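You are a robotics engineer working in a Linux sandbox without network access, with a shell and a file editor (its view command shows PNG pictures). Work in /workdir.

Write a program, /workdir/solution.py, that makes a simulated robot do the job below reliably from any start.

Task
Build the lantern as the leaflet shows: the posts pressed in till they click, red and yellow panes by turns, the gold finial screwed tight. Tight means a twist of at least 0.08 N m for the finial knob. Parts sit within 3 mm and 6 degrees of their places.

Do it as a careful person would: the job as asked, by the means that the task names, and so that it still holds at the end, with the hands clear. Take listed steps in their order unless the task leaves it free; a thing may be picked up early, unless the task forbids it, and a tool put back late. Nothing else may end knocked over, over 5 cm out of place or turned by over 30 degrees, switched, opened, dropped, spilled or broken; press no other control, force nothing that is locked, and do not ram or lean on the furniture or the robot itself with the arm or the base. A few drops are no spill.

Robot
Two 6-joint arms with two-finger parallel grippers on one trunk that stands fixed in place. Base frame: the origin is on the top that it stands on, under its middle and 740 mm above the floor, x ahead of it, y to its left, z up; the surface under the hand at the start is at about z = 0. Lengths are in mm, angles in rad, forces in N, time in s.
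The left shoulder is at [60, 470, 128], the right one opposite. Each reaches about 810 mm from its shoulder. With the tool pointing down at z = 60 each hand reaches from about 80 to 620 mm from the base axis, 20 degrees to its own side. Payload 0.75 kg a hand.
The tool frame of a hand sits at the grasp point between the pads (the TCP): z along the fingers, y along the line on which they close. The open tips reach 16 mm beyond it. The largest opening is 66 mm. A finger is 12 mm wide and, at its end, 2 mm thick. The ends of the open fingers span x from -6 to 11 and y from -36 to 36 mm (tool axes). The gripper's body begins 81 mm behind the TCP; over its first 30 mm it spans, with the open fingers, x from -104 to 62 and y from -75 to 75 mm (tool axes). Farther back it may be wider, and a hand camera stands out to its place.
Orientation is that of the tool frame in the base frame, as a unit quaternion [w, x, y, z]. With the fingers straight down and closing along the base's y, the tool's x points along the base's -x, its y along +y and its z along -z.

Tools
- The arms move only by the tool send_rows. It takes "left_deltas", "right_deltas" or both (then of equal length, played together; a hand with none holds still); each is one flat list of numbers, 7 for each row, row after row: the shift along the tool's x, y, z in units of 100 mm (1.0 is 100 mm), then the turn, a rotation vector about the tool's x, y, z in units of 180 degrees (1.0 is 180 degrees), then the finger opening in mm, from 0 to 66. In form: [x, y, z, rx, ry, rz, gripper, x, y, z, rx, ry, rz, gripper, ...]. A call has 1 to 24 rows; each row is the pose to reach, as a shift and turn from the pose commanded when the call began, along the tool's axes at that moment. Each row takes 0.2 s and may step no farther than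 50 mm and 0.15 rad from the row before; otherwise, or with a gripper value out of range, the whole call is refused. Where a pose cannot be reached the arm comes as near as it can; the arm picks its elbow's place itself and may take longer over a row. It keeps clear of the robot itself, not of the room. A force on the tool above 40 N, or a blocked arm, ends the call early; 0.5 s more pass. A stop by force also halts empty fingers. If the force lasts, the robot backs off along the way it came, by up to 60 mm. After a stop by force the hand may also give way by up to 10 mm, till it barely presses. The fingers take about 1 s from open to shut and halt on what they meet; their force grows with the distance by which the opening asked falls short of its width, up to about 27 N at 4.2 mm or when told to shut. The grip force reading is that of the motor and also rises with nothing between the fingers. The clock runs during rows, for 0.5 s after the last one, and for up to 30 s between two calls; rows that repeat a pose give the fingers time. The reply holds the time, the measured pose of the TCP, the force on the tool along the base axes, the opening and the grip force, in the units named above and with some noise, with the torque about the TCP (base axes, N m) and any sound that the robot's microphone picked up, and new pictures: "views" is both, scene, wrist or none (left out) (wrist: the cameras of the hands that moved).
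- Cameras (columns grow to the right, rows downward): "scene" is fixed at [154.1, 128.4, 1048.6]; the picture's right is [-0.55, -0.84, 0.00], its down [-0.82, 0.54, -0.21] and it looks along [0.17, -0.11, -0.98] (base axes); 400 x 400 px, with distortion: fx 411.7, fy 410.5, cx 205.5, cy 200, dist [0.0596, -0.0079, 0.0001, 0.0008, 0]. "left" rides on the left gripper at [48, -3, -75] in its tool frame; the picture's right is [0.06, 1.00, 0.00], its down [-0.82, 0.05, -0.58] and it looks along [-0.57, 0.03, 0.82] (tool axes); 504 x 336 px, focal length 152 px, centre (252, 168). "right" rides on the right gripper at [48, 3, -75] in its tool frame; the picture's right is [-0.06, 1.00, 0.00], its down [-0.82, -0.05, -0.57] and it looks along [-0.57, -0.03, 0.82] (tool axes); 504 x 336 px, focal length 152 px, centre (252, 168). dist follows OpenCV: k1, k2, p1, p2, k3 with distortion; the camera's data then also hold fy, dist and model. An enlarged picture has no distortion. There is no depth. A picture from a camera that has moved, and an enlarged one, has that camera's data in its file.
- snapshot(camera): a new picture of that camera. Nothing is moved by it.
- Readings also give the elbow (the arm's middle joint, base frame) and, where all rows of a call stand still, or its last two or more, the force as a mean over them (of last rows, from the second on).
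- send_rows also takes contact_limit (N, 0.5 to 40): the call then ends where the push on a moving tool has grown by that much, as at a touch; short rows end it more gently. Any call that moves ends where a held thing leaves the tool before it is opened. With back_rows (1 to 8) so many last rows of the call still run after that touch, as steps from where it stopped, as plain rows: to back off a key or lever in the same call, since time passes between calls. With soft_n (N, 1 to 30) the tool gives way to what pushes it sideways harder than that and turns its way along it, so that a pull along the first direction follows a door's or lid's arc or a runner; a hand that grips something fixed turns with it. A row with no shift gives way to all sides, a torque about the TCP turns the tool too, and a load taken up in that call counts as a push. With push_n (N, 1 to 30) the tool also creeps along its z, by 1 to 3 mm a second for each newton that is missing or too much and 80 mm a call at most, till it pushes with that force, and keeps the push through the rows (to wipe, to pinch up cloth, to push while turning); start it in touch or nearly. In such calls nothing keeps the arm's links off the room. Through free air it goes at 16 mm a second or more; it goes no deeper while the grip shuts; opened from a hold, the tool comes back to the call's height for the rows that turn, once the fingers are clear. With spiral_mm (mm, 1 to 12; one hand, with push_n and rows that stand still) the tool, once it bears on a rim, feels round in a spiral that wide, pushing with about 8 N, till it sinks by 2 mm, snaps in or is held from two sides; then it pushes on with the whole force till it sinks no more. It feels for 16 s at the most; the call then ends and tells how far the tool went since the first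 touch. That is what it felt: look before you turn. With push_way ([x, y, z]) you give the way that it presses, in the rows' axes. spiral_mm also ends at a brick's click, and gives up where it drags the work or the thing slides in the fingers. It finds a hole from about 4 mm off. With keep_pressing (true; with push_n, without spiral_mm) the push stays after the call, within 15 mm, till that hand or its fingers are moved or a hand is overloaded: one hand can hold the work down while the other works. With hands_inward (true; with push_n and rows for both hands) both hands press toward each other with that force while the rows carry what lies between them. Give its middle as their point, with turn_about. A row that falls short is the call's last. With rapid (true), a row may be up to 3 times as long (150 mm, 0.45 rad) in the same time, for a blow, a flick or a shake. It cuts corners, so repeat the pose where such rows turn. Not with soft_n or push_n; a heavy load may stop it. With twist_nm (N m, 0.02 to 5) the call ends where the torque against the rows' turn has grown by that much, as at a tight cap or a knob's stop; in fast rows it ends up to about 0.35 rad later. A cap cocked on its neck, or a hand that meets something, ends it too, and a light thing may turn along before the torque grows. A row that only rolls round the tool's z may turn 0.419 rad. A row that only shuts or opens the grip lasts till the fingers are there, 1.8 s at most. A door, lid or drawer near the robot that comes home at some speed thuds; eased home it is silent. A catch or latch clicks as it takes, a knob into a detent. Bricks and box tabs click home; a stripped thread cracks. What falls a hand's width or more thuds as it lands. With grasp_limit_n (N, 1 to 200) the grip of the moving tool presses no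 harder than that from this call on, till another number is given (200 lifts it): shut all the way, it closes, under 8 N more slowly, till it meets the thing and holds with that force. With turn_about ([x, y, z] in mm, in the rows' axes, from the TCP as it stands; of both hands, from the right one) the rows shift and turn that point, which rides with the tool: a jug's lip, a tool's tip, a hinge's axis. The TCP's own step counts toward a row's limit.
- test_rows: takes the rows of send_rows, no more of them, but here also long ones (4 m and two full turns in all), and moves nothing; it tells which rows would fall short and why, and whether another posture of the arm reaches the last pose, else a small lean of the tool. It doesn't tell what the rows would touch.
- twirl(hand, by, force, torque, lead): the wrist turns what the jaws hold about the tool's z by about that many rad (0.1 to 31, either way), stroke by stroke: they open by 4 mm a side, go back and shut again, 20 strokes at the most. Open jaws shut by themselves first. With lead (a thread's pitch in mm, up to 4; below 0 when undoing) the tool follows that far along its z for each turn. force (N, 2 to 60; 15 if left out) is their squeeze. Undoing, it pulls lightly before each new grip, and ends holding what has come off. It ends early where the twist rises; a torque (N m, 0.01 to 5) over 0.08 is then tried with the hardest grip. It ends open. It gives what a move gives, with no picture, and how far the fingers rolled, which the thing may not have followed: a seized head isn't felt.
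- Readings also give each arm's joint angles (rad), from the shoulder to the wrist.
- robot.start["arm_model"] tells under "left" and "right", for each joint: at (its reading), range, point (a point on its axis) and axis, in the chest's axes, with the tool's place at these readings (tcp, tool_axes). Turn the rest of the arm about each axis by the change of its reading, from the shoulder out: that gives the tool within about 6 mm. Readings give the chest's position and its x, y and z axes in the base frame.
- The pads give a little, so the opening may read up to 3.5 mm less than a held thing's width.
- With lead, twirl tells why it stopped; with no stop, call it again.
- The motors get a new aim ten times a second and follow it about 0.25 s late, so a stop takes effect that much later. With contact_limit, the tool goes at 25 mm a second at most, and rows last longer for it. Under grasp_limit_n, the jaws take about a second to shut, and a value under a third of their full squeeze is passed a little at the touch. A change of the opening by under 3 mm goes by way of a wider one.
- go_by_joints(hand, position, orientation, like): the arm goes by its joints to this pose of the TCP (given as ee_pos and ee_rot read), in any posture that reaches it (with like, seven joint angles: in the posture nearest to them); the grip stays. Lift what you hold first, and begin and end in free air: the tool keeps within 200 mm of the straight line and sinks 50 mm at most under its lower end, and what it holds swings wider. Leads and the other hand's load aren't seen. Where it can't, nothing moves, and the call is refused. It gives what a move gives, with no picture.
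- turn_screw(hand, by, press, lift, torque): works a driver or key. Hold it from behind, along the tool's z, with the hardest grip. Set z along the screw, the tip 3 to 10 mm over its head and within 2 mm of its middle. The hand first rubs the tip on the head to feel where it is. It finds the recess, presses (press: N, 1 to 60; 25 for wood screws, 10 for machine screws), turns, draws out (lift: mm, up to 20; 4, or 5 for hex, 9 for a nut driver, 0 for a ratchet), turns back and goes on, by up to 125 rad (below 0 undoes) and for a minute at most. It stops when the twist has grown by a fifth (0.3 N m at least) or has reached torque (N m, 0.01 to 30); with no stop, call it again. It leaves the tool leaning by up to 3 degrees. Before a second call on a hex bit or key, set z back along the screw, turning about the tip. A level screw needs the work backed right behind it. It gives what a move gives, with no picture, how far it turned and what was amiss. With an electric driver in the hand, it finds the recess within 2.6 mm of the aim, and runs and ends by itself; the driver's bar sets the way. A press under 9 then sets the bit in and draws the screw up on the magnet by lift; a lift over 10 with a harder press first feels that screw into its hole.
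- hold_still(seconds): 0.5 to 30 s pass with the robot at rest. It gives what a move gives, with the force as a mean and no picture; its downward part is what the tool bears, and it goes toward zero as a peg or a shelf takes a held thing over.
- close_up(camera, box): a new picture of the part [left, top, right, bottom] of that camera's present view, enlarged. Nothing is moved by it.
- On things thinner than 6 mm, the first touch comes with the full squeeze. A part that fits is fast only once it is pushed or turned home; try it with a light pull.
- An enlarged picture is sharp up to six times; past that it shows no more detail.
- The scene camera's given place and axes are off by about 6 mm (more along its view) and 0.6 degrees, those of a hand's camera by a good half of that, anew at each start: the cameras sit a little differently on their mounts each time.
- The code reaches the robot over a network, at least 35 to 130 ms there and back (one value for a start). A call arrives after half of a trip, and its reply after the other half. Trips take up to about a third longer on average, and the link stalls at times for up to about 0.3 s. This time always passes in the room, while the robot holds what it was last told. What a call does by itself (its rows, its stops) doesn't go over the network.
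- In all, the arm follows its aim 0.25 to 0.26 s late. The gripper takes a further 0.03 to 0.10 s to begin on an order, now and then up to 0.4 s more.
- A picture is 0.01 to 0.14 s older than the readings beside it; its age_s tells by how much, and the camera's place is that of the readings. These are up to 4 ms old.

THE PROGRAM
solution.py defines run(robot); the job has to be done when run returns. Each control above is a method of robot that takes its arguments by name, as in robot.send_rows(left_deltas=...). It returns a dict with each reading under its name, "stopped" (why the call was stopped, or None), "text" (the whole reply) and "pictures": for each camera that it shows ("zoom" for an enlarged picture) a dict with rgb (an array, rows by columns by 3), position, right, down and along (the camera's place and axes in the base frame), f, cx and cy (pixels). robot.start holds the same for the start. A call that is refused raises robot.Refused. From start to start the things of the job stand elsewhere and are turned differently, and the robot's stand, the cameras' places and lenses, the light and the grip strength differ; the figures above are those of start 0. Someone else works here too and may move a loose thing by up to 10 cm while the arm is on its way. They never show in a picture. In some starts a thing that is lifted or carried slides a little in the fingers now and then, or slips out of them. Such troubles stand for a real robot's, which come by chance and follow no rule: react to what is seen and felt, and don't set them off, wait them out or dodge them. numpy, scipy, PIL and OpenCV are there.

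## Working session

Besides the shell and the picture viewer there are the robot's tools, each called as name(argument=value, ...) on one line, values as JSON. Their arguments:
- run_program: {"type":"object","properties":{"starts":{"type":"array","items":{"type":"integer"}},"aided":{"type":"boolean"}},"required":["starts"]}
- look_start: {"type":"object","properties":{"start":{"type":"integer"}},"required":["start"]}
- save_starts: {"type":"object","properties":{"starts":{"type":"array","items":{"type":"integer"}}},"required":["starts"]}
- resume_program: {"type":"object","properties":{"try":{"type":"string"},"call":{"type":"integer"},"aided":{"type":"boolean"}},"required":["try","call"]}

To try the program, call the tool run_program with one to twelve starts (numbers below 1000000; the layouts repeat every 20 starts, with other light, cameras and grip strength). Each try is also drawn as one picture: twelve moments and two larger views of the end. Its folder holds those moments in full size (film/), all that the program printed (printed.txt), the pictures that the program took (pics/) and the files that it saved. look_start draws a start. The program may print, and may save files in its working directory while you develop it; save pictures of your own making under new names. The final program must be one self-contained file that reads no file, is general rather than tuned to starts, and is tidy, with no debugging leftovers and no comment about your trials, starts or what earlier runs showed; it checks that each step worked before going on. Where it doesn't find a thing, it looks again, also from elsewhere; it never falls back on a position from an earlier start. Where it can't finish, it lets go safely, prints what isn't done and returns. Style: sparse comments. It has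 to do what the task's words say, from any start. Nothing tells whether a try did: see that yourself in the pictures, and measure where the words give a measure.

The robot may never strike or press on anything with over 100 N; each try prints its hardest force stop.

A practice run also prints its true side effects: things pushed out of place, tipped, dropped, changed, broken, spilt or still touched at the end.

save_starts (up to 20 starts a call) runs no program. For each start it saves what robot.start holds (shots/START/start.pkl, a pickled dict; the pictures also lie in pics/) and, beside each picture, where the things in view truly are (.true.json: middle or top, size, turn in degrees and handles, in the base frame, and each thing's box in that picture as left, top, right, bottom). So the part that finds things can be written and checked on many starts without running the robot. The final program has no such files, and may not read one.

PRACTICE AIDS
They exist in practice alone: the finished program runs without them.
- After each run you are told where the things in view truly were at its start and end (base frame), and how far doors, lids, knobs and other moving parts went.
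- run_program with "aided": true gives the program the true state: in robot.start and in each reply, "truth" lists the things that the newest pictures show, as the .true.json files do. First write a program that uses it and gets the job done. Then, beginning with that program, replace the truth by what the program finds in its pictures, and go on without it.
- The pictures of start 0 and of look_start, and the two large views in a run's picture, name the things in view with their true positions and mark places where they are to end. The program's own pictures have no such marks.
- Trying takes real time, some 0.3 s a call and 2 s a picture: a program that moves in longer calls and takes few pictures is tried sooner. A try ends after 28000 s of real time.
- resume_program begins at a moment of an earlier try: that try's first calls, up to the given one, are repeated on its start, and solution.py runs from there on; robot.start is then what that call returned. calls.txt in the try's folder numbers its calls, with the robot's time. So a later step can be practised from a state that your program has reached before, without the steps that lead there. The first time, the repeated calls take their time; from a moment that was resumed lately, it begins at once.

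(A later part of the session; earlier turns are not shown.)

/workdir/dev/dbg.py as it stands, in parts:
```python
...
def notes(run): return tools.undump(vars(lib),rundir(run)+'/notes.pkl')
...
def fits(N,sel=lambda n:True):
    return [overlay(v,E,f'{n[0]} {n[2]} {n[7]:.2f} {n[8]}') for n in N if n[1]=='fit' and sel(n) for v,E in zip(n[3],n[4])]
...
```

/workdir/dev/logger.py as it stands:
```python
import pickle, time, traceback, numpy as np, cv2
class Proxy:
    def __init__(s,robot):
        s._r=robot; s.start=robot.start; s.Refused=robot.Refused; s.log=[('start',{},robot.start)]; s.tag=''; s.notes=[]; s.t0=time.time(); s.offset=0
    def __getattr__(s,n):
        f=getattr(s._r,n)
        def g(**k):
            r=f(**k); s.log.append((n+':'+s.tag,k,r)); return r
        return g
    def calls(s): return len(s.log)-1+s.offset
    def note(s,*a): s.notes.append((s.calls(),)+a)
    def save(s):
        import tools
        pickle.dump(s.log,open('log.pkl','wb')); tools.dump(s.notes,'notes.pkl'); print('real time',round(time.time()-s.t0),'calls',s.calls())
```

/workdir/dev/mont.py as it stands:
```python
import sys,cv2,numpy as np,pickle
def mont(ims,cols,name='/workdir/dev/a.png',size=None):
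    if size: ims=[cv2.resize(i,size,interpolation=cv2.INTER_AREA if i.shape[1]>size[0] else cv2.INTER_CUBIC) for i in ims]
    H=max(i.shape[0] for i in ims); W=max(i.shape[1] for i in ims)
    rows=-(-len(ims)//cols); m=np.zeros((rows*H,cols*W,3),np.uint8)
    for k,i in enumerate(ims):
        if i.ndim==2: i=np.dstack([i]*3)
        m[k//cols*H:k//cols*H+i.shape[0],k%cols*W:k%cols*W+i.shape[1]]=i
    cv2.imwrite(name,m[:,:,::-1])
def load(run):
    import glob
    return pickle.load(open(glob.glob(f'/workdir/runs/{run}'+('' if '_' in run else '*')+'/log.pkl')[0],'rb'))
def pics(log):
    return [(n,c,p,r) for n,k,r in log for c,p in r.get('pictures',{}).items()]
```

```bash
cd /workdir; cat dev/parts/40_room.py dev/parts/50_spot.py dev/parts/60_job.py
```

```text
# ---------------------------------------------------------------- free ways

FIXTURES = [(0, 0, 3000, -100, 0), (0, 0, 45, 0, 1000), (60, 470, 115, 0, 210), (60, -470, 115, 0, 210)]


def hand_balls(gap):
    """Spheres (x, y, z, radius) that outline the hand."""
    finger = np.vstack([np.linspace(a, b, 10) for a, b in zip(FINGER[:4], FINGER[4:])])
    finger = np.c_[finger + (0, gap / 2, 0), np.zeros(len(finger))]
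    rail = [(x, y, -93, 14) for x in (-18, 0, 18) for y in np.linspace(-62, 62, 7)]
    cameras = [(48, y, -80, 16) for y in (-10, 10)] + [(x, 0, -115, 32) for x in (-75, -40, 30)]
    return np.vstack([finger, finger * (1, -1, 1, 1), rail, cameras,
                      [(0, 0, z, 42) for z in (-140, -170, -200)]])


class Room:
    """Distances from an arm, and what it holds, to the things around it."""

    def __init__(self, arm, things, gap, hold=None, kind=None):
        self.arm = arm
        self.solids = np.vstack([FIXTURES] + [thing.solids() for thing in things])
        self.balls = hand_balls(gap)
        if kind:
            self.balls = np.vstack([self.balls, np.c_[apply(hold, kind.balls[:, :3]), kind.balls[:, 3]]])

    def clearance(self, tool):
        """The least distance for each of these tool poses."""
        P = self.balls[:, :3] @ tool[..., :3, :3].swapaxes(-1, -2) + tool[..., None, :3, 3]
        points = P.reshape(-1, 3)
        x, y, r, low, high = self.solids.T
        near = ((x + r > points[:, 0].min() - 70) & (x - r < points[:, 0].max() + 70)
                & (y + r > points[:, 1].min() - 70) & (y - r < points[:, 1].max() + 70))
        x, y, r, low, high = self.solids[near].T
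        aside = np.hypot(P[..., :1] - x, P[..., 1:2] - y) - r
        above = np.maximum(P[..., 2:] - high, low - P[..., 2:])
        away = np.where((aside > 0) & (above > 0), np.hypot(aside, above), np.maximum(aside, above))
        return (away.min(-1) - self.balls[:, 3]).min(-1)

    def way(self, goal):
        """Corners of a free joint path from here to the goal."""
        for margin, widening in ((16, 0.2), (10, 0.1), (5, 0.02)):
            corners = self.search(goal, margin, widening)
            if corners:
                return corners
        raise Trouble(f"no free way for the {self.arm.hand} arm")

    def search(self, goal, margin, widening):
        """A lazy roadmap; near its ends the path may be as tight as they are."""
        arm, rng = self.arm, np.random.default_rng(margin)
        nodes = [arm.q, goal]
        ends = arm.tool(np.array(nodes))
        end_room = self.clearance(ends)
        known = {}

        def free(a, b):
            reach = abs(b - a) @ (600, 550, 400, 300, 330, 150)
            tool = arm.tool(np.linspace(a, b, int(reach / 14) + 2))
            off = norm(tool[:, None, :3, 3] - ends[:, :3, 3])
            need = np.minimum((end_room - 1.5 + widening * off).min(1), margin)
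            return all((self.clearance(tool[i:i + 12]) >= need[i:i + 12]).all() for i in range(0, len(tool), 12))

        for _ in range(5):
            probes = apply_all(arm.tool(np.array(nodes)), [(0, 0, 100), (0, 80, -100), (0, -80, -100)])
            length = norm(probes[:, None] - probes).mean(-1) + 40
            for (i, j), ok in known.items():
                if not ok:
                    length[i, j] = length[j, i] = 0
            while True:
                before = dijkstra(length, indices=1, return_predecessors=True)[1]
                if before[0] < 0:
                    break
                route = [0]
                while route[-1] != 1:
                    route.append(before[route[-1]])
                for i, j in zip(route, route[1:]):
                    if (i, j) not in known:
                        known[i, j] = known[j, i] = free(nodes[i], nodes[j])
                    if not known[i, j]:
                        length[i, j] = length[j, i] = 0
                        break
                else:
                    return [nodes[i] for i in route]
            for _ in range(24):
                share = np.clip(rng.uniform(-0.6, 1.6), 0, 1)
                q = arm.q + (goal - arm.q) * share
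                T = arm.tool(q)
                rise = rng.uniform(0, 190)
                T[:3, 3] += UP * rise - polar(rng.uniform(0, 1.3) ** 2 * rise, arm.heading(T[:3, 3]))
                T[:2, 3] += rng.normal(0, 30, 2) * (rng.random() < 0.6)
                q = arm.reach(T, q)
                if q is not None and self.clearance(T) > min(margin, end_room.min() + 4):
                    nodes.append(q)
        return None


def apply_all(T, P):
    return np.asarray(P, float) @ T[:, :3, :3].swapaxes(1, 2) + T[:, None, :3, 3]


# ---------------------------------------------------------------- spotting

def spot_base(view, around, reach):
    """The best guess at the base, from the dark hexagon of its slots."""
    pitch = 1.5
    g = np.arange(-reach - 85, reach + 85, pitch)
    grid = around + np.stack([*np.meshgrid(g, g), np.zeros((len(g), len(g)))], -1)
    image = view.sample(np.log(view.rgb[..., 0].astype(np.float32) + 20), view.pixels(grid), 4.5)
    image = cv2.morphologyEx(image, cv2.MORPH_BLACKHAT, np.ones((9, 9), np.uint8))
    image = cv2.GaussianBlur(np.minimum(image, 0.6), (0, 0), 1.2)
    found = []
    for scale in (0.94, 1, 1.06):
        for yaw in np.arange(0, SIXTH, 3 * DEG):
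            mask = np.zeros((111, 111), np.float32)
            corners = apply(flat(55, 55, 0, yaw), hexagon(HOLE_RING * scale / pitch))[:, :2]
            cv2.polylines(mask, [corners.round().astype(np.int32)], True, 1, 3)
            match = cv2.matchTemplate(image, cv2.GaussianBlur(mask, (0, 0), 1.2), cv2.TM_CCOEFF_NORMED)
            _, score, _, (i, j) = cv2.minMaxLoc(match)
            found.append((score, scale, yaw, i, j))
    _, scale, yaw, i, j = max(found)
    eye = view.T[:3, 3]
    return flat(*(eye + (grid[j + 55, i + 55] - eye) / scale), yaw)


# ---------------------------------------------------------------- the job

ERROR_SPREAD = np.array([0.01, 0.01, 0.01, 0.05, 0.05, 0.05, 1.2, 0.6, 2, 0.01, 0.01, 0.01, 2, 2, 3])
SAFE_HEIGHT = 215.0


class Job:
    def __init__(self, robot):
        self.arms = [Arm(robot, hand) for hand in ("left", "right")]
        self.left, self.right = self.arms
        self.things = []
        self.base = None

    # ------------------------------------------------------------ moving

    def room(self, arm, gap=None, without=()):
        things = [t for t in self.things if t is not arm.load and t not in without]
        return Room(arm, things, arm.gap if gap is None else gap, arm.hold, arm.load and arm.load.kind)

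    def travel(self, arm, goal, grip=None, pace=40.0):
        q = arm.reach(goal) if goal.ndim == 2 else goal
        if q is None:
            raise Trouble(f"out of the {arm.hand} arm's reach")
        gap = arm.gap if grip is None else max(grip, arm.gap)
        room = self.room(arm, gap)
        if room.clearance(arm.tool(q)) < 0:
            raise Trouble(f"no room for the {arm.hand} hand")
        arm.follow(arm.spaced(room.way(q), pace), grip)
        if not arm.aim_known:
            arm.fix_aim()

    def park(self, arm):
        self.travel(arm, pointing((290, arm.side * 410, 280), -arm.side * 0.3))

    # ------------------------------------------------------------ calibrating

    def find_fingers(self, arm):
        """Where the camera sits against the fingers."""
        for _ in range(3):
            view = arm.look(apply(arm.tool(), [(0, y, z) for y in (-42, 42) for z in (-5, 30)]))
            view.T, view.covered = arm.mount, 0 * view.covered
            edges = finger_edges(arm.gap)
            fit = Fit([view], lambda eye: edges, np.eye(4), (6, 6, 8, 1e-4, 1e-4, 1e-4), 7)
            if fit.share > 0.7:
                arm.lens = inv(fit.T) @ arm.mount
                arm.error[6:9] = gap_between(arm.mount, arm.lens)[:3]
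                return
            arm.glide(pose((25, -arm.side * 30, 0)) @ arm.tool(), 30)
        raise Trouble(f"cannot make out the {arm.hand} fingers")

    def sight_base(self, view, around, reach):
        guess = spot_base(view, around, reach)
        fit = Fit([view], base_edges, guess, (20, 20, 20, 0.1, 0.1, 0.1), 7)
        return fit if fit.share > 0.7 and fit.seen > 150 else None

    def calibrate(self, arm, sightings):
        """Fits the joints' offsets and the camera's mount so that all sightings of the base agree."""
        mean = np.r_[np.zeros(6), gap_between(arm.mount, arm.lens)[:3], np.zeros(6)]
        known = self.base is not None
        start = self.base.T if known else sightings[0][0].T @ sightings[0][1]
        start = np.array([*start[:2, 3], yaw_of(start)])

        def misses(x):
            error, (bx, by, yaw) = mean + x[:15] * ERROR_SPREAD, start + x[15:] * (not known)
            out = [x[:15], x[15:] * 1e-3]
            for view, seen in sightings:
                T = arm.camera(view.q, error) @ seen
                T = T @ flat(0, 0, 0, -SIXTH * round((yaw_of(T) - yaw) / SIXTH))
                out.append(gap_between(flat(bx, by, BASE_TOP, yaw), T) / (0.3, 0.3, 0.5, 0.003, 0.003, 0.002))
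            return np.concatenate(out)

        x = least_squares(misses, np.zeros(18), loss="soft_l1", f_scale=2).x
        arm.error = mean + x[:15] * ERROR_SPREAD
        arm.lens[:3, :3] = arm.mount[:3, :3] @ rot(arm.error[9:12])
        if not known:
            bx, by, yaw = start + x[15:]
            self.base = Thing(BASE, flat(bx, by, BASE_TOP, yaw))
            self.things.append(self.base)

    def study_base(self, arm, middle):
        sightings = []
        for turn, lean, aside in ((0, 0, 0), (85, 0, 0), (30, 22, 30), (0, 40, 0), (-30, 22, -30),
                                  (-85, 0, 0), (-140, -12, 0), (10, 15, 0)):
            heading = arm.heading(middle) + turn * arm.side * DEG
            for more in (0, 8, 16, 24):
                T = pointing(middle, heading, lean * DEG)
                T[:3, :3] = rot(polar(-more * DEG, arm.heading(middle) + np.pi / 2)) @ T[:3, :3]
                T = T @ pose((8, aside, -(SAFE_HEIGHT - middle[2]) / -T[2, 2]))
                q = arm.reach(T)
                if q is not None:
                    break
            else:
                continue
            self.travel(arm, q)
            view = arm.look(Thing(BASE, pose(middle)).points(15))
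            fit = self.sight_base(view, middle, 60)
            if fit:
                sightings.append((view, inv(view.T) @ fit.T))
        if len(sightings) < 4:
            raise Trouble(f"the {arm.hand} camera does not see the base")
        self.calibrate(arm, sightings)
```

```bash
cd /workdir; cat dev/parts/70_handle.py dev/build.sh dev/harness.py dev/x7.py
```

```text
    # ------------------------------------------------------------ looking at a part

    def view_of(self, arm, thing, grow=8.0):
        """A view of the thing, with what stands before it marked as covered."""
        if arm.load:
            arm.load.T = arm.held()
        view = arm.look(thing.points(grow))
        eye = view.T[:3, 3]
        for other in self.things:
            nearer = norm((other.T[:3, 3] - eye)[:2]) < norm((thing.T[:3, 3] - eye)[:2])
            higher = other.T[2, 3] + other.kind.height > thing.T[2, 3] + 15
            if other is not thing and higher and (nearer or thing.kind.height < 20):
                for hull in other.kind.hulls:
                    view.cover(apply(other.T, hull))
        return view

    def refit(self, arm, thing, doubt, slack, shifts=()):
        """The best fit of the thing's edges in a new view."""
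        view = self.view_of(arm, thing, slack + 4)
        fits = [Fit([view], thing.kind.edges, thing.T @ step(shift), doubt, slack)
                for shift in [np.zeros(6), *shifts]]
        return max(fits, key=lambda fit: fit.good)

    # ------------------------------------------------------------ picking

    def best_turn(self, arm, room, T, turns, grip, lift):
        """Of the part's like poses T @ turn, the one that suits the arm best, and its cost."""
        tools = np.array([pose(UP * dz) @ T @ turns @ grip for dz in (0, lift / 2, lift)])
        cost = arm.strain(tools).mean(0)
        open_ = np.isfinite(cost)
        if open_.any():
            clear = room.clearance(tools[:, open_]).min(0)
            cost[open_] += np.where(clear > 1, np.maximum(12 - clear, 0) ** 2 / 30, np.inf)
        for k in np.argsort(cost)[:3]:
            if np.isfinite(cost[k]) and all(arm.reach(tool) is not None for tool in tools[::2, k]):
                return T @ turns[k], cost[k]
        return T, np.inf

    def choose_grip(self, arm, thing, place, lift):
        """The cost, the part's pose and the grip that serve both to take it and to put it down."""
        kind = thing.kind
        others = [t for t in self.things if t is not thing]
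        taking, putting = Room(arm, others, kind.opening), Room(arm, others, kind.width + 12)
        options = [(np.inf, None, None)]
        for grip, cost in kind.grips:
            if cost < min(option[0] for option in options):
                cost += self.best_turn(arm, putting, place, kind.turns, grip, lift)[1]
                if np.isfinite(cost):
                    T, more = self.best_turn(arm, taking, thing.T, kind.turns, grip, kind.hover)
                    options.append((cost + more, T, grip))
        return min(options, key=lambda option: option[0])

    def take(self, arm, thing, T, grip):
        kind = thing.kind
        thing.T = T
        self.travel(arm, raised(T @ grip, kind.hover), kind.opening)
        fit = self.refit(arm, thing, (6, 6, 1, 0.012, 0.012, 0.1 if kind.folds < 12 else 1e-3), 7)
        if fit.share < 0.5:
            raise Trouble(f"the {kind.name} is not where it was")
        thing.T = fit.T
        path = arm.line(thing.T @ grip, 12)
        arm.follow(path)
        arm.settle(path[-1], PADS, 0.9, 4)
        arm.set_grip(0)
        if not kind.width - 4.5 < arm.gap < kind.width + 1.5:
            raise Trouble(f"missed the {kind.name}")
        arm.load, arm.hold = thing, inv(arm.tool()) @ thing.T
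        arm.glide(raised(arm.tool(), 35), 7)

    def measure_hold(self, arm):
        thing = arm.load
        thing.T = arm.held()
        fit = self.refit(arm, thing, (3, 3, 3, 0.04, 0.04, 0.02 if thing.kind.folds < 12 else 1e-3), 3)
        arm.hold = inv(arm.tool()) @ fit.T
        return fit

    def overlook(self, arm, middle, height=SAFE_HEIGHT):
        """Goes to where the camera has a good view of this point."""
        here = arm.tool()
        tools = []
        for lean in (0, 10, 20, 30, 40):
            for turn in (0, -30, 30, -60, 60):
                T = pointing(middle, arm.heading(middle) + turn * DEG, lean * DEG)
                tools.append(T @ pose((8, 0, -(height - middle[2]) / -T[2, 2])))
        tools = np.array(tools)
        cost = arm.strain(tools) + norm(tools[:, :3, 3] - here[:3, 3]) / 300 + 4 * (1 + tools[:, 2, 2])
        cost[self.room(arm).clearance(tools) < 16] = np.inf
        for k in np.argsort(cost)[:4]:
            q = arm.reach(tools[k]) if np.isfinite(cost[k]) else None
            if q is not None:
                return self.travel(arm, q)
        raise Trouble(f"the {arm.hand} camera finds no place to look from")

    def shift_base(self, T):
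        """Takes the base, and all that stands on it, to be at T."""
        change = flat(*T[:2, 3], BASE_TOP, yaw_of(T)) @ inv(self.base.T)
        for thing in self.things:
            if thing.placed or thing is self.base:
                thing.T = change @ thing.T

    def check_base(self, arm):
        self.overlook(arm, self.base.T[:3, 3])
        fit = self.refit(arm, self.base, (8, 8, 1, 0.004, 0.004, 0.08), 8)
        self.shift_base(fit.T)
        return fit

    # ------------------------------------------------------------ putting in

    def peck(self, arm, touch, depth=4.0):
        """Hovers just over the pose of first touch, then dips by the shoulder; tells how far it sank."""
        tip = arm.hold[:3, 3]
        arc_ = arm.jacobian(arm.q, touch[:3, 3])[:3, 1]
        arc_ = arc_ / arc_[2]
        arm.follow(arm.line(pose(arc_ * 4) @ touch @ inv(arm.hold), 4))
        height = arm.held()[2, 3] - touch[2, 3]
        arm.settle(arm.reach(pose(arc_ * height) @ touch @ inv(arm.hold), arm.q), tip, 0.6, 3)
        self.hovered = arm.held()[:3, 3] - touch[:3, 3]
        height = arm.held()[2, 3] - touch[2, 3]
        dip = np.eye(6)[1] * (height + depth) / -arm.jacobian(arm.q, touch[:3, 3])[2, 1]
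        arm.follow([arm.q + dip * k / 3 for k in (1, 2, 3)])
        return touch[2, 3] - arm.held()[2, 3]
#!/bin/bash
# build.sh [experiment file]
cd /workdir/dev; cat parts/*.py > lib.py
if [ -n "$1" ]; then cat lib.py harness.py $1 > ../solution.py; else cp lib.py ../solution.py; fi; python3 -m py_compile ../solution.py


import sys, pickle, time, traceback, os, glob
sys.path.insert(0,'/workdir/dev')
from logger import Proxy
import tools
np.set_printoptions(suppress=True,linewidth=170,precision=2)
K6=np.array([1,1,1,57.3,57.3,57.3])
def say(*a): print(f'[{H.R.calls()}]',*a,flush=True)
class H:
    R=None
def begin(robot,resume=None):
    R=H.R=Proxy(robot); tools.watch(globals(),R)
    if resume is None: return Job(R)
    job,n=tools.restore(globals(),resume,R); R.offset=n
    for a in job.arms: a.take_in(robot.start)
    return job
def checkpoint(job,name): tools.store(job,name,H.R.calls()); say('checkpoint',name)
_follow=Arm.follow
def _logged(s,path,*a,**k):
    q0=s.q.copy(); _follow(s,path,*a,**k); H.R.note('follow',s.hand,q0,np.array(path),s.q.copy(),s.aim_known,s.load.kind.name if s.load else None)
Arm.follow=_logged
from truth import truth
def from_truth(job,s):
    for t in truth(s)+([dict(name='yellow pane',centre=[398,-345],yaw=-86)] if s==0 else []):
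        x,y=t['centre'][:2]; yaw=t['yaw']*DEG
        k={'lantern post':POST,'red pane':PANE,'yellow pane':PANE,'electric candle':CANDLE,'lantern frame':FRAME,'lantern roof':ROOF,'finial knob':FINIAL}.get(t['name'])
        if k: job.things.append(Thing(k,flat(x,y,k.rest,yaw+(np.pi/2 if k is PANE else 0)),t['name'].split()[0]))
def setup(job,s):
    for a in job.arms:
        a.glide(pose(UP*max(0,250-a.tool()[2,3]))@a.tool(),30) if a.tool()[2,3]<230 else 0
        job.travel(a,pointing((290,a.side*410,280),-a.side*.3),44)
        job.find_fingers(a); say(a.hand,gap_between(a.mount,a.lens)*K6)
        a.set_grip(66)
    for a in job.arms[::-1]:
        job.study_base(a,np.array([280.,-70,30])); say(a.hand,a.error*np.r_[[57.3]*6,K6,1,1,1],job.base.T[:3,3])
        job.park(a)
    from_truth(job,s)
    checkpoint(job,'cal')
def sideview(job,b,p,tag,half=30,dist=90,leans=(65,55,45),heads=(0,15,-15,30,-30,50,-50,75,-75),height=0):
    for lean in leans:
        for h in heads:
            T=pointing(p+UP*height,b.heading(p)+h*DEG,lean*DEG)@pose((25,0,-dist)); q=b.reach(T)
            if q is not None and job.room(b).clearance(T)>14:
                job.travel(b,q); v=b.look(p+half*np.array([(1,1,1),(-1,-1,1),(1,-1,-1),(-1,1,-1)])); H.R.note('side',tag,v,p); return v
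    say('no side view',tag)
def one(job,k): return [t for t in job.things if t.kind is k][0]
def text(r): return [l[:90] for l in r['text'].splitlines() if any(w in l for w in('heard','stopped','since'))  and not l.startswith('right_')]
def guarded(body,resume=None):
    def run(robot):
        job=begin(robot,resume)
        try: body(job)
        except Exception: print(''.join(traceback.format_exc().splitlines(True)[-7:])); checkpoint(job,'fail')
        finally: H.R.save()
    return run
def spiral(a,push=5,mm=3):
    down=a.tool()[:3,:3].T@-UP
    r=a.call('send_rows',**{a.hand+'_deltas':[0,0,0,0,0,0,0]*2},push_n=push,spiral_mm=mm,push_way=down.tolist()); a.lose_aim(); return r
def to_place(job,a,thing,place,lift):
    k=thing.kind; B=job.base.T
    P,c=job.best_turn(a,Room(a,[t for t in job.things if t is not thing],k.width+12),place,k.turns,inv(a.hold),lift)
    job.travel(a,raised(P,lift)@inv(a.hold))
    h0=a.hold.copy(); f=job.measure_hold(a); say('hold',gap_between(h0,a.hold)*K6,round(f.share,2))
    f=job.refit(a,job.base,(1,1,.7,.004,.004,.004),2.5); say('base',gap_between(B,f.T)*K6,round(f.share,2),f.seen)
    return f.T@inv(B)@P
def fetch(job,a,things,place,lift):
    opts=[(job.choose_grip(a,t,place,lift),t) for t in sorted(things,key=lambda t:norm(t.T[:3,3]-a.shoulder))[:2]]
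    (c,T,G),t=min(opts,key=lambda o:o[0][0]); say(t.kind.name,'cost %.1f lean %.0f'%(c,np.arccos(-G[2,2])/DEG))
    job.take(a,t,T,G); h0=a.hold.copy(); f=job.measure_hold(a); say('hold',gap_between(inv(G),h0)*K6,gap_between(h0,a.hold)*K6,round(f.share,2),a.gap)
    return t
def leave(job,a,thing,P,up=50):
    a.set_grip(thing.kind.width+12); a.load=None; thing.T=P; thing.placed=True
    a.glide(raised(a.tool(),up),12); B=job.base.T
    f=job.check_base(a); say('base moved',gap_between(B,f.T)*K6,round(f.share,2),f.seen)
def body(job):
    a,b=job.arms
    t=one(job,CANDLE); place=raised(job.base.T,-10)
    fetch(job,a,[t],place,30); P=to_place(job,a,t,place,30); p=P[:3,3]+UP*10; tip=lambda: (a.held()[:3,3]-p).round(1)
    job.travel(b,pointing((190,-215,150),50*DEG,35*DEG))
    side=lambda tag: H.R.note('side',tag,b.look(p+np.array([(0,0,-15),(0,0,45),(20,0,0),(-20,0,0)])),a.held(),p)
    a.glide(raised(P,18)@inv(a.hold),6); side('over'); checkpoint(job,'candle')
    for k in range(12):
        d=job.peck(a,raised(P,10)); say('peck',job.hovered.round(1),tip())
        if k<2: side('peck')
        if d>2: break
    else: return
    for F in(1,3): a.press(raised(P,-2)@inv(a.hold),a.hold[:3,3],F); say('press',F,tip())
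    side('in'); a.relax()
    leave(job,a,t,P); side('left')
    order=sorted(range(6),key=lambda k:-norm((job.base.T@hole_place(k))[:3,3]-a.shoulder))
    for n,k in enumerate(order):
        place=raised(job.base.T@hole_place(k),-10)
        post=fetch(job,a,[t for t in job.things if t.kind is POST and not t.placed],place,35)
        P=to_place(job,a,post,place,35); p=P[:3,3]+UP*10
        a.glide(raised(P,18)@inv(a.hold),6); a.heard=''
        for k in range(8):
            d=job.peck(a,raised(P,10)); say('peck',job.hovered.round(1),tip())
            if d>2: break
            side('miss')
        else: return
        for F in(1,3,5,8,12):
            a.press(P@inv(a.hold),a.hold[:3,3],F); say('press',F,tip(),a.heard)
            if a.heard: break
        else: return
        a.relax(); say('relaxed',tip())
        leave(job,a,post,P)
    job.park(a); job.park(b); checkpoint(job,'posts')
run=guarded(body,'/workdir/runs/010_start0/cp_cal.pkl')
```

```bash
cd /workdir; cat dev/dbg.py dev/tools.py dev/logger.py dev/truth.py
```

```text
from mont import *
from lib import *
np.set_printoptions(suppress=True,linewidth=170,precision=2)
K6=np.array([1,1,1,57.3,57.3,57.3])
class Fake:
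    def __init__(s,st): s.start=st
def bright(i): return (255*(i/255.)**.6).astype(np.uint8)
def draw(v,items,sc=1):
    im=bright(v.rgb); im[v.covered>0]=im[v.covered>0]//2+np.array([0,0,70],np.uint8)
    im=cv2.resize(im,None,fx=sc,fy=sc,interpolation=cv2.INTER_CUBIC)
    for shape,T in items:
        E=moved(T,shape(apply(inv(T),v.T[:3,3]))); sh=v.shows(E[:,:3]); E=E[sh]
        if not len(E): continue
        uv=v.pixels(E[:,:3]); t,n,st=v.find_edges(E,2.5); ok=(st>.02)&(norm(t-uv)<1.2)
        for u,o in zip(uv,ok): cv2.circle(im,tuple(((u+.5)*sc*16-8).astype(int)),14,(0,255,0) if o else (255,0,255),-1,8,4)
    return im
def refine(items,shape,g,sig,reaches=(8,5,3,2.5,2.5),psig=(5,5,1,.02,.02,.2)):
    """items: list of (views,T); shape(g,eye); returns g and poses"""
    g=np.array(g,float); n=len(g); x=np.zeros(n+6*len(items)); sig=np.array(sig,float); psig=np.array(psig,float)
    def un(x): return g+x[:n]*sig,[T@step(x[n+6*i:n+6*i+6]*psig) for i,(V,T) in enumerate(items)]
    for reach in reaches:
        gg,Ts=un(x); M=[]
        for i,(V,_) in enumerate(items):
            for v in V:
                eye=apply(inv(Ts[i]),v.T[:3,3]); E=moved(Ts[i],shape(gg,eye)); M.append((i,v,eye,v.shows(E[:,:3]))+v.find_edges(E,reach))
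        def f(x):
            gg,Ts=un(x)
            return np.concatenate([((v.pixels(apply(Ts[i],shape(gg,eye)[:,:3]))-t)*nn).sum(1)*sh*np.clip(st/.04-.25,0,1) for i,v,eye,sh,t,nn,st in M]+[x*.5])
        o=least_squares(f,x,loss='cauchy',f_scale=reach/4,max_nfev=8); x=o.x
    return un(x)
def seg(a,b,out,rise,n=6):
    a,b=np.array(a,float),np.array(b,float); t=(b-a)/norm(b-a); u=np.linspace(.08,.92,n)[:,None]
    return np.c_[a+(b-a)*u,np.tile(np.r_[t,out,rise],(n,1))]
def fl(eye,low,high,rise,n=6):
    toward=np.arctan2(eye[1],eye[0]); slope=(high[0]-low[0])/(high[1]-low[1])
    spread=np.arccos(np.clip((low[0]+slope*(eye[2]-low[1]))/norm(eye[:2]),-1,1))
    return np.vstack([seg(polar(low[0],a,low[1]),polar(high[0],a,high[1]),polar(1,a),rise,n) for a in(toward-spread,toward+spread)])
def ol(c,rise,n=6):
    c=np.array(c,float); m=c.mean(0); return np.vstack([seg(a,b,(a+b)/2-m,rise,n) for a,b in zip(c,np.roll(c,-1,0))])
import tools,glob,lib
tools.watch(vars(lib),None)
def rundir(run): return glob.glob(f'/workdir/runs/{run}'+('' if '_' in run else '*'))[0]
def notes(run): return tools.undump(vars(lib),rundir(run)+'/notes.pkl')
def overlay(v,E,label='',sc=1):
    im=draw(v,[(lambda e:E,np.eye(4))] if E is not None else [],sc); cv2.putText(im,label,(3,14),0,.5,(255,255,0),1); return im
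def fits(N,sel=lambda n:True):
    return [overlay(v,E,f'{n[0]} {n[2]} {n[7]:.2f} {n[8]}') for n in N if n[1]=='fit' and sel(n) for v,E in zip(n[3],n[4])]
def side(v,xy,z0,z1,w,sc=6,grid=10):
    xy=np.array(xy,float); n=np.r_[xy-v.T[:2,3],0]; n/=norm(n); t=np.cross(n,UP)
    a=np.arange(-w,w,1/sc); z=np.arange(z1,z0,-1/sc); P=np.r_[xy,0]+a[None,:,None]*t+z[:,None,None]*UP
    im=bright(v.sample(v.rgb,v.pixels(P)))
    for k,zz in enumerate(z):
        if abs(zz-grid*round(zz/grid))<.5/sc: im[k,::5]=(0,255,255); cv2.putText(im,str(int(round(zz))),(0,k),0,.4,(255,255,0))
    for k,aa in enumerate(a):
        if abs(aa-grid*round(aa/grid))<.5/sc: im[::5,k]=(0,255,255)
    return im
import pickle, types, numpy as np, copy
def dump(o,path):
    class P(pickle.Pickler):
        def persistent_id(s,x):
            n=type(x).__name__
            if n=='Proxy': return ('robot',)
            if n=='Kind': return ('kind',x.name)
            if isinstance(x,(type,types.FunctionType)) and x.__name__ in('Job','Arm','Thing','View','Fit','Sight') : return ('name',x.__name__)
    with open(path,'wb') as f: P(f).dump(o)
def undump(G,path,R=None):
    class U(pickle.Unpickler):
        def persistent_load(s,p):
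            if p[0]=='robot': return R
            if p[0]=='kind': return [v for v in G.values() if type(v).__name__=='Kind' and v.name==p[1]][0]
            return G[p[1]]
    return U(open(path,'rb')).load()
def store(job,name,n): dump((job,n),f'cp_{name}.pkl')
def restore(G,path,R): return undump(G,path,R)
def watch(G,R):
    Fit=G['Fit']; View=G['View']; old=Fit.__init__
    View.__getstate__=lambda s:{k:(v if k!='arm' else getattr(v,'hand',v)) for k,v in s.__dict__.items() if k!='light'}
    def setstate(s,d): s.__dict__.update(d); s.light=(s.rgb.astype(np.float32)/255)**2.2
    View.__setstate__=setstate
    def init(s,views,shape,guess,doubt,slack,*a,**k):
        old(s,views,shape,guess,doubt,slack,*a,**k)
        if R is not None:
            E=[G['moved'](s.T,shape(G['apply'](G['inv'](s.T),v.T[:3,3]))) for v in views]
            R.note('fit',shape.__name__,[copy.copy(v) for v in views],E,guess,s.T,s.share,s.seen,doubt,slack)
    if R is not None: Fit.__init__=init
import pickle, time, traceback, numpy as np, cv2
class Proxy:
    def __init__(s,robot):
        s._r=robot; s.start=robot.start; s.Refused=robot.Refused; s.log=[('start',{},robot.start)]; s.tag=''; s.notes=[]; s.t0=time.time(); s.offset=0
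    def __getattr__(s,n):
        f=getattr(s._r,n)
        def g(**k):
            r=f(**k); s.log.append((n+':'+s.tag,k,r)); return r
        return g
    def calls(s): return len(s.log)-1+s.offset
    def note(s,*a): s.notes.append((s.calls(),)+a)
    def save(s):
        import tools
        pickle.dump(s.log,open('log.pkl','wb')); tools.dump(s.notes,'notes.pkl'); print('real time',round(time.time()-s.t0),'calls',s.calls())
import json,glob
def truth(s):
    T={}
    for c in ('scene','left','right'):
        for t in json.load(open(f'/workdir/shots/{s}/pics/000_{c}.true.json'))['things']:
            T[(t['name'],tuple(t.get('centre',t.get('top'))))]=t
    return list(T.values())
if __name__=='__main__':
    import collections
    for s in range(20):
        by=collections.defaultdict(list)
        for t in truth(s): by[t['name']].append(t)
        print('---',s)
        for n,l in sorted(by.items()):
            print('  ',n,l[0]['size'],[(t['centre'][:2],t['yaw']) for t in l] if len(l)<2 else ([tuple(int(v) for v in t['centre'][:2]) for t in l],l[0]['yaw']))
```

```bash
cd /workdir; cat dev/mont.py; cat runs/015_start0/printed.txt | head -90; ls runs/015_start0; python3 dev/truth.py | head -45; nproc; free -g
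```

```text
import sys,cv2,numpy as np,pickle
def mont(ims,cols,name='/workdir/dev/a.png',size=None):
    if size: ims=[cv2.resize(i,size,interpolation=cv2.INTER_AREA if i.shape[1]>size[0] else cv2.INTER_CUBIC) for i in ims]
    H=max(i.shape[0] for i in ims); W=max(i.shape[1] for i in ims)
    rows=-(-len(ims)//cols); m=np.zeros((rows*H,cols*W,3),np.uint8)
    for k,i in enumerate(ims):
        if i.ndim==2: i=np.dstack([i]*3)
        m[k//cols*H:k//cols*H+i.shape[0],k%cols*W:k%cols*W+i.shape[1]]=i
    cv2.imwrite(name,m[:,:,::-1])
def load(run):
    import glob
    return pickle.load(open(glob.glob(f'/workdir/runs/{run}'+('' if '_' in run else '*')+'/log.pkl')[0],'rb'))
def pics(log):
    return [(n,c,p,r) for n,k,r in log for c,p in r.get('pictures',{}).items()]
[45] candle cost 1.1 lean 21
[53] hold [ 0.2  -0.29  0.08 -0.1   0.   -0.11] [-0.22  0.8  -0.46  0.33 -0.14  0.01] 0.68 36.4
[55] hold [-0.13 -0.23  0.18 -0.17 -0.5   0.  ] 0.67
[56] base [ 0.05  0.08 -0.29  0.06  0.05 -0.03] 1.0 169
[59] checkpoint candle
[64] peck [-0.6 -1.   2.8] [-0.1 -0.8 -4.1]
[66] press 1 [  0.7  -1.1 -11.2]
[67] press 3 [  0.8  -1.2 -11.3]
[73] base moved [ 0.16  0.06 -0.12  0.01 -0.   -0.01] 0.99 311
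[74] post cost 2.1 lean 36
[81] hold [ 1.71  1.11  1.45  0.21 -0.73  0.26] [ 0.77  0.47 -0.81  0.42 -0.11  0.03] 0.66 13.7
[83] hold [-0.19 -0.01 -0.23  0.    0.97  0.01] 0.62
[84] base [ 0.01 -0.03 -0.01 -0.   -0.02 -0.03] 1.0 46
[89] peck [ 0.5 -0.   2.1] [ 1.  -0.4 -2.8]
[90] press 1 [  0.8  -1.8 -12.4] snap
[91] relaxed [  0.9  -1.7 -12.4]
[95] base moved [-0.1   0.15 -0.2   0.03  0.    0.11] 0.99 287
[95] post cost 1.9 lean 30
[102] hold [-0.18 -0.84 -0.14  0.11 -0.19  0.11] [ 1.1   0.61 -0.22 -0.44 -0.5   0.01] 0.66 13.7
[104] hold [-0.17  0.05 -0.11  0.03  0.28  0.01] 0.71
[105] base [ 0.39  0.27 -0.11  0.02 -0.02 -0.02] 1.0 63
[108] peck [-0.3  0.5 -1. ] [-0.  -0.3 -3.4]
[109] press 1 [ -0.1  -0.5 -12.2] snap
[110] relaxed [ -0.1  -0.4 -12.2]
[114] base moved [ 0.11 -0.25 -0.01 -0.01 -0.03 -0.16] 0.99 263
[114] post cost 0.8 lean 24
[120] hold [ 0.23  0.34  0.99 -0.09  0.04  0.02] [-3.78 -0.32 -0.77 -0.06  2.07  0.02] 0.78 13.7
[123] hold [-0.25  0.17  0.02  0.08  0.08  0.02] 0.7
[124] base [-0.08 -0.2   0.11  0.    0.01  0.02] 0.98 122
[127] peck [-0.4 -0.2  1.1] [ 0.4  0.3 -3.4]
[128] press 1 [  0.2  -0.6 -12. ] snap
[129] relaxed [  0.1  -0.4 -11.9]
[133] base moved [-0.54  0.33 -0.21  0.03  0.02  0.25] 0.99 237
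[133] post cost 0.5 lean 18
[139] hold [-0.24 -0.26  1.5   0.07  0.04  0.2 ] [-3.88  0.07 -1.21 -0.37  2.17  0.04] 0.75 13.7
[141] hold [-0.29 -0.05  0.05 -0.02  0.11  0.05] 0.77
[142] base [ 0.48  0.42 -0.65  0.06 -0.05  0.01] 1.0 137
[147] peck [0.2 0.3 0.1] [-0.6  0.6 -3.9]
[148] press 1 [  0.4  -0.7 -12. ] snap
[149] relaxed [  0.2  -0.6 -11.9]
[153] base moved [ 0.54 -0.44  0.13 -0.    0.05 -0.06] 0.99 212
[153] post cost 0.1 lean 12
[161] hold [ 0.29  0.33  3.1   0.28 -0.13 -0.11] [-3.37  0.07 -1.23 -0.25  1.74  0.03] 0.67 13.7
[163] hold [-0.32 -0.17  0.82 -0.05 -0.36  0.03] 0.8
[164] base [-0.42  0.35 -0.28  0.12  0.02 -0.08] 0.95 155
[168] peck [ 0.7 -0.5  4. ] [-0.   0.9 -4.4]
[169] press 1 [  1.   -0.8 -11.2] snap
[170] relaxed [  1.   -0.8 -11.2]
[174] base moved [-0.04  0.12 -0.07  0.02  0.03 -0.06] 0.99 167
[174] post cost 0.0 lean 6
[182] hold [ 0.96 -0.11  1.73 -0.06 -0.37 -0.08] [ 2.09  0.86 -0.08  0.27 -1.04  0.01] 0.65 13.7
[184] hold [-0.14  0.3   0.17  0.06 -0.08  0.  ] 0.62
[185] base [-0.22  0.72 -0.47 -0.06  0.01 -0.03] 0.91 100
[190] peck [ 0.1 -0.3  4.5] [ 1.  -2.2  0.5]
[196] peck [ 0.5 -0.8  3. ] [ 1.9 -2.9  0.7]
[202] peck [0.6 0.3 0.6] [ 1.1 -0.9  0.7]
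[208] peck [-0.2 -0.5  0.9] [ 0.7 -2.6  0.1]
[213] peck [0.1 0.4 0.4] [ 0.6 -0.4  0.2]
[219] peck [ 0.6 -0.6  0.1] [ 0.9 -2.1 -0.1]
[223] peck [ 0.4 -0.1  3.9] [ 0.7 -1.7 -0.1]
[228] peck [-0.3  0.1  0.4] [ 0.  -0.4 -0.3]
real time 363 calls 229
calls.txt
cp_candle.pkl
film
film.png
log.pkl
notes.pkl
pics
printed.txt
solution.py
--- 0
   electric candle [38.0, 38.0, 72.0] [([451.0, -21.0], -78.0)]
   finial knob [27.0, 27.0, 43.0] [([326.0, -220.0], 84.0)]
   lantern frame [180.0, 156.0, 14.0] [([191.0, 188.0], -35.0)]
   lantern post [15.0, 15.0, 146.0] ([(404, 239), (422, 190), (440, 142), (453, 257), (471, 208), (489, 160)], 110.0)
   lantern roof [168.0, 146.0, 70.0] [([187.0, -296.0], 13.0)]
   post holder [150.0, 95.0, 17.0] [([447.0, 199.0], -70.0)]
   red pane [50.0, 5.0, 132.0] ([(397, -265), (438, -262), (483, -260)], -86.0)
   yellow pane [50.0, 5.0, 132.0] ([(443, -342), (488, -339)], -86.0)
--- 1
   electric candle [38.0, 38.0, 72.0] [([489.0, 118.0], -14.0)]
   finial knob [27.0, 27.0, 43.0] [([288.0, 124.0], -159.0)]
   lantern frame [180.0, 156.0, 14.0] [([157.0, 164.0], 99.0)]
   lantern post [15.0, 15.0, 146.0] ([(363, 243), (369, 192), (374, 140), (414, 249), (420, 197), (426, 146)], 96.0)
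   lantern roof [168.0, 146.0, 70.0] [([188.0, -290.0], -18.0)]
   red pane [50.0, 5.0, 132.0] ([(376, -261), (416, -249), (459, -236)], -73.0)
   yellow pane [50.0, 5.0, 132.0] ([(396, -339), (439, -325), (482, -312)], -73.0)
--- 2
   electric candle [38.0, 38.0, 72.0] [([432.0, -78.0], -50.0)]
   finial knob [27.0, 27.0, 43.0] [([410.0, 64.0], -83.0)]
   lantern frame [180.0, 156.0, 14.0] [([143.0, 247.0], 169.0)]
   lantern post [15.0, 15.0, 146.0] ([(397, 263), (378, 215), (359, 166), (445, 244), (426, 196), (407, 147)], 68.0)
   lantern roof [168.0, 146.0, 70.0] [([230.0, -251.0], 111.0)]
   red pane [50.0, 5.0, 132.0] ([(405, -268), (444, -255), (487, -241)], -72.0)
   yellow pane [50.0, 5.0, 132.0] ([(426, -345), (469, -331), (512, -317)], -72.0)
--- 3
   electric candle [38.0, 38.0, 72.0] [([483.0, 278.0], -163.0)]
   finial knob [27.0, 27.0, 43.0] [([243.0, -182.0], -169.0)]
   lantern frame [180.0, 156.0, 14.0] [([207.0, 237.0], -84.0)]
   lantern post [15.0, 15.0, 146.0] ([(341, 268), (351, 217), (360, 166), (392, 278), (402, 227), (412, 176)], 101.0)
   lantern roof [168.0, 146.0, 70.0] [([60.0, -227.0], 1.0)]
   red pane [50.0, 5.0, 132.0] ([(322, -210), (363, -203), (407, -196)], -81.0)
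   yellow pane [50.0, 5.0, 132.0] ([(331, -289), (375, -282), (420, -275)], -81.0)
--- 4
   electric candle [38.0, 38.0, 72.0] [([607.0, 242.0], -68.0)]
   finial knob [27.0, 27.0, 43.0] [([452.0, 95.0], 101.0)]
   lantern frame [180.0, 156.0, 14.0] [([184.0, 174.0], -162.0)]
   lantern post [15.0, 15.0, 146.0] ([(385, 274), (373, 223), (361, 173), (436, 262), (424, 211), (412, 161)], 77.0)
   lantern roof [168.0, 146.0, 70.0] [([137.0, -305.0], 161.0)]
   red pane [50.0, 5.0, 132.0] ([(403, -292), (445, -298), (489, -305)], -99.0)
   yellow pane [50.0, 5.0, 132.0] ([(388, -370), (432, -377), (476, -384)], -99.0)
--- 5
   electric candle [38.0, 38.0, 72.0] [([414.0, -71.0], 130.0)]
   finial knob [27.0, 27.0, 43.0] [([523.0, -292.0], 38.0)]
   lantern frame [180.0, 156.0, 14.0] [([183.0, 154.0], -69.0)]
2
               total        used        free      shared  buff/cache   available
Mem:               3           0           3           0           0           3
Swap:              0           0           0Exception ignored on flushing sys.stdout:
BrokenPipeError: [Errno 32] Broken pipe
```

View /workdir/start0/pics/000_scene.png

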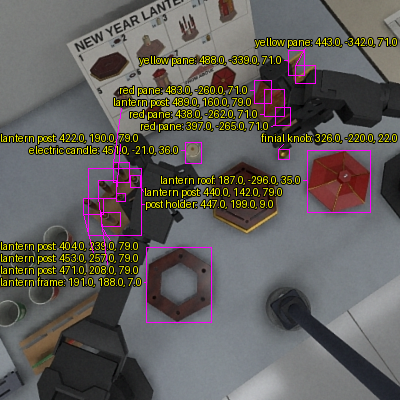

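```bash
cd /workdir/dev; cat > t1.py <<'E'
from dbg import *
N=notes('015')
F=[n for n in N if n[1]=='fit' and n[2]=='post_edges']
print(len(F),[n[0] for n in F])
ims=fits(N,lambda n:n[2]=='post_edges' and n[0]>130)
mont(ims,3)
E
python3 t1.py
```

```text
18 [76, 81, 83, 97, 102, 104, 116, 120, 123, 135, 139, 141, 155, 161, 163, 176, 182, 184]
```

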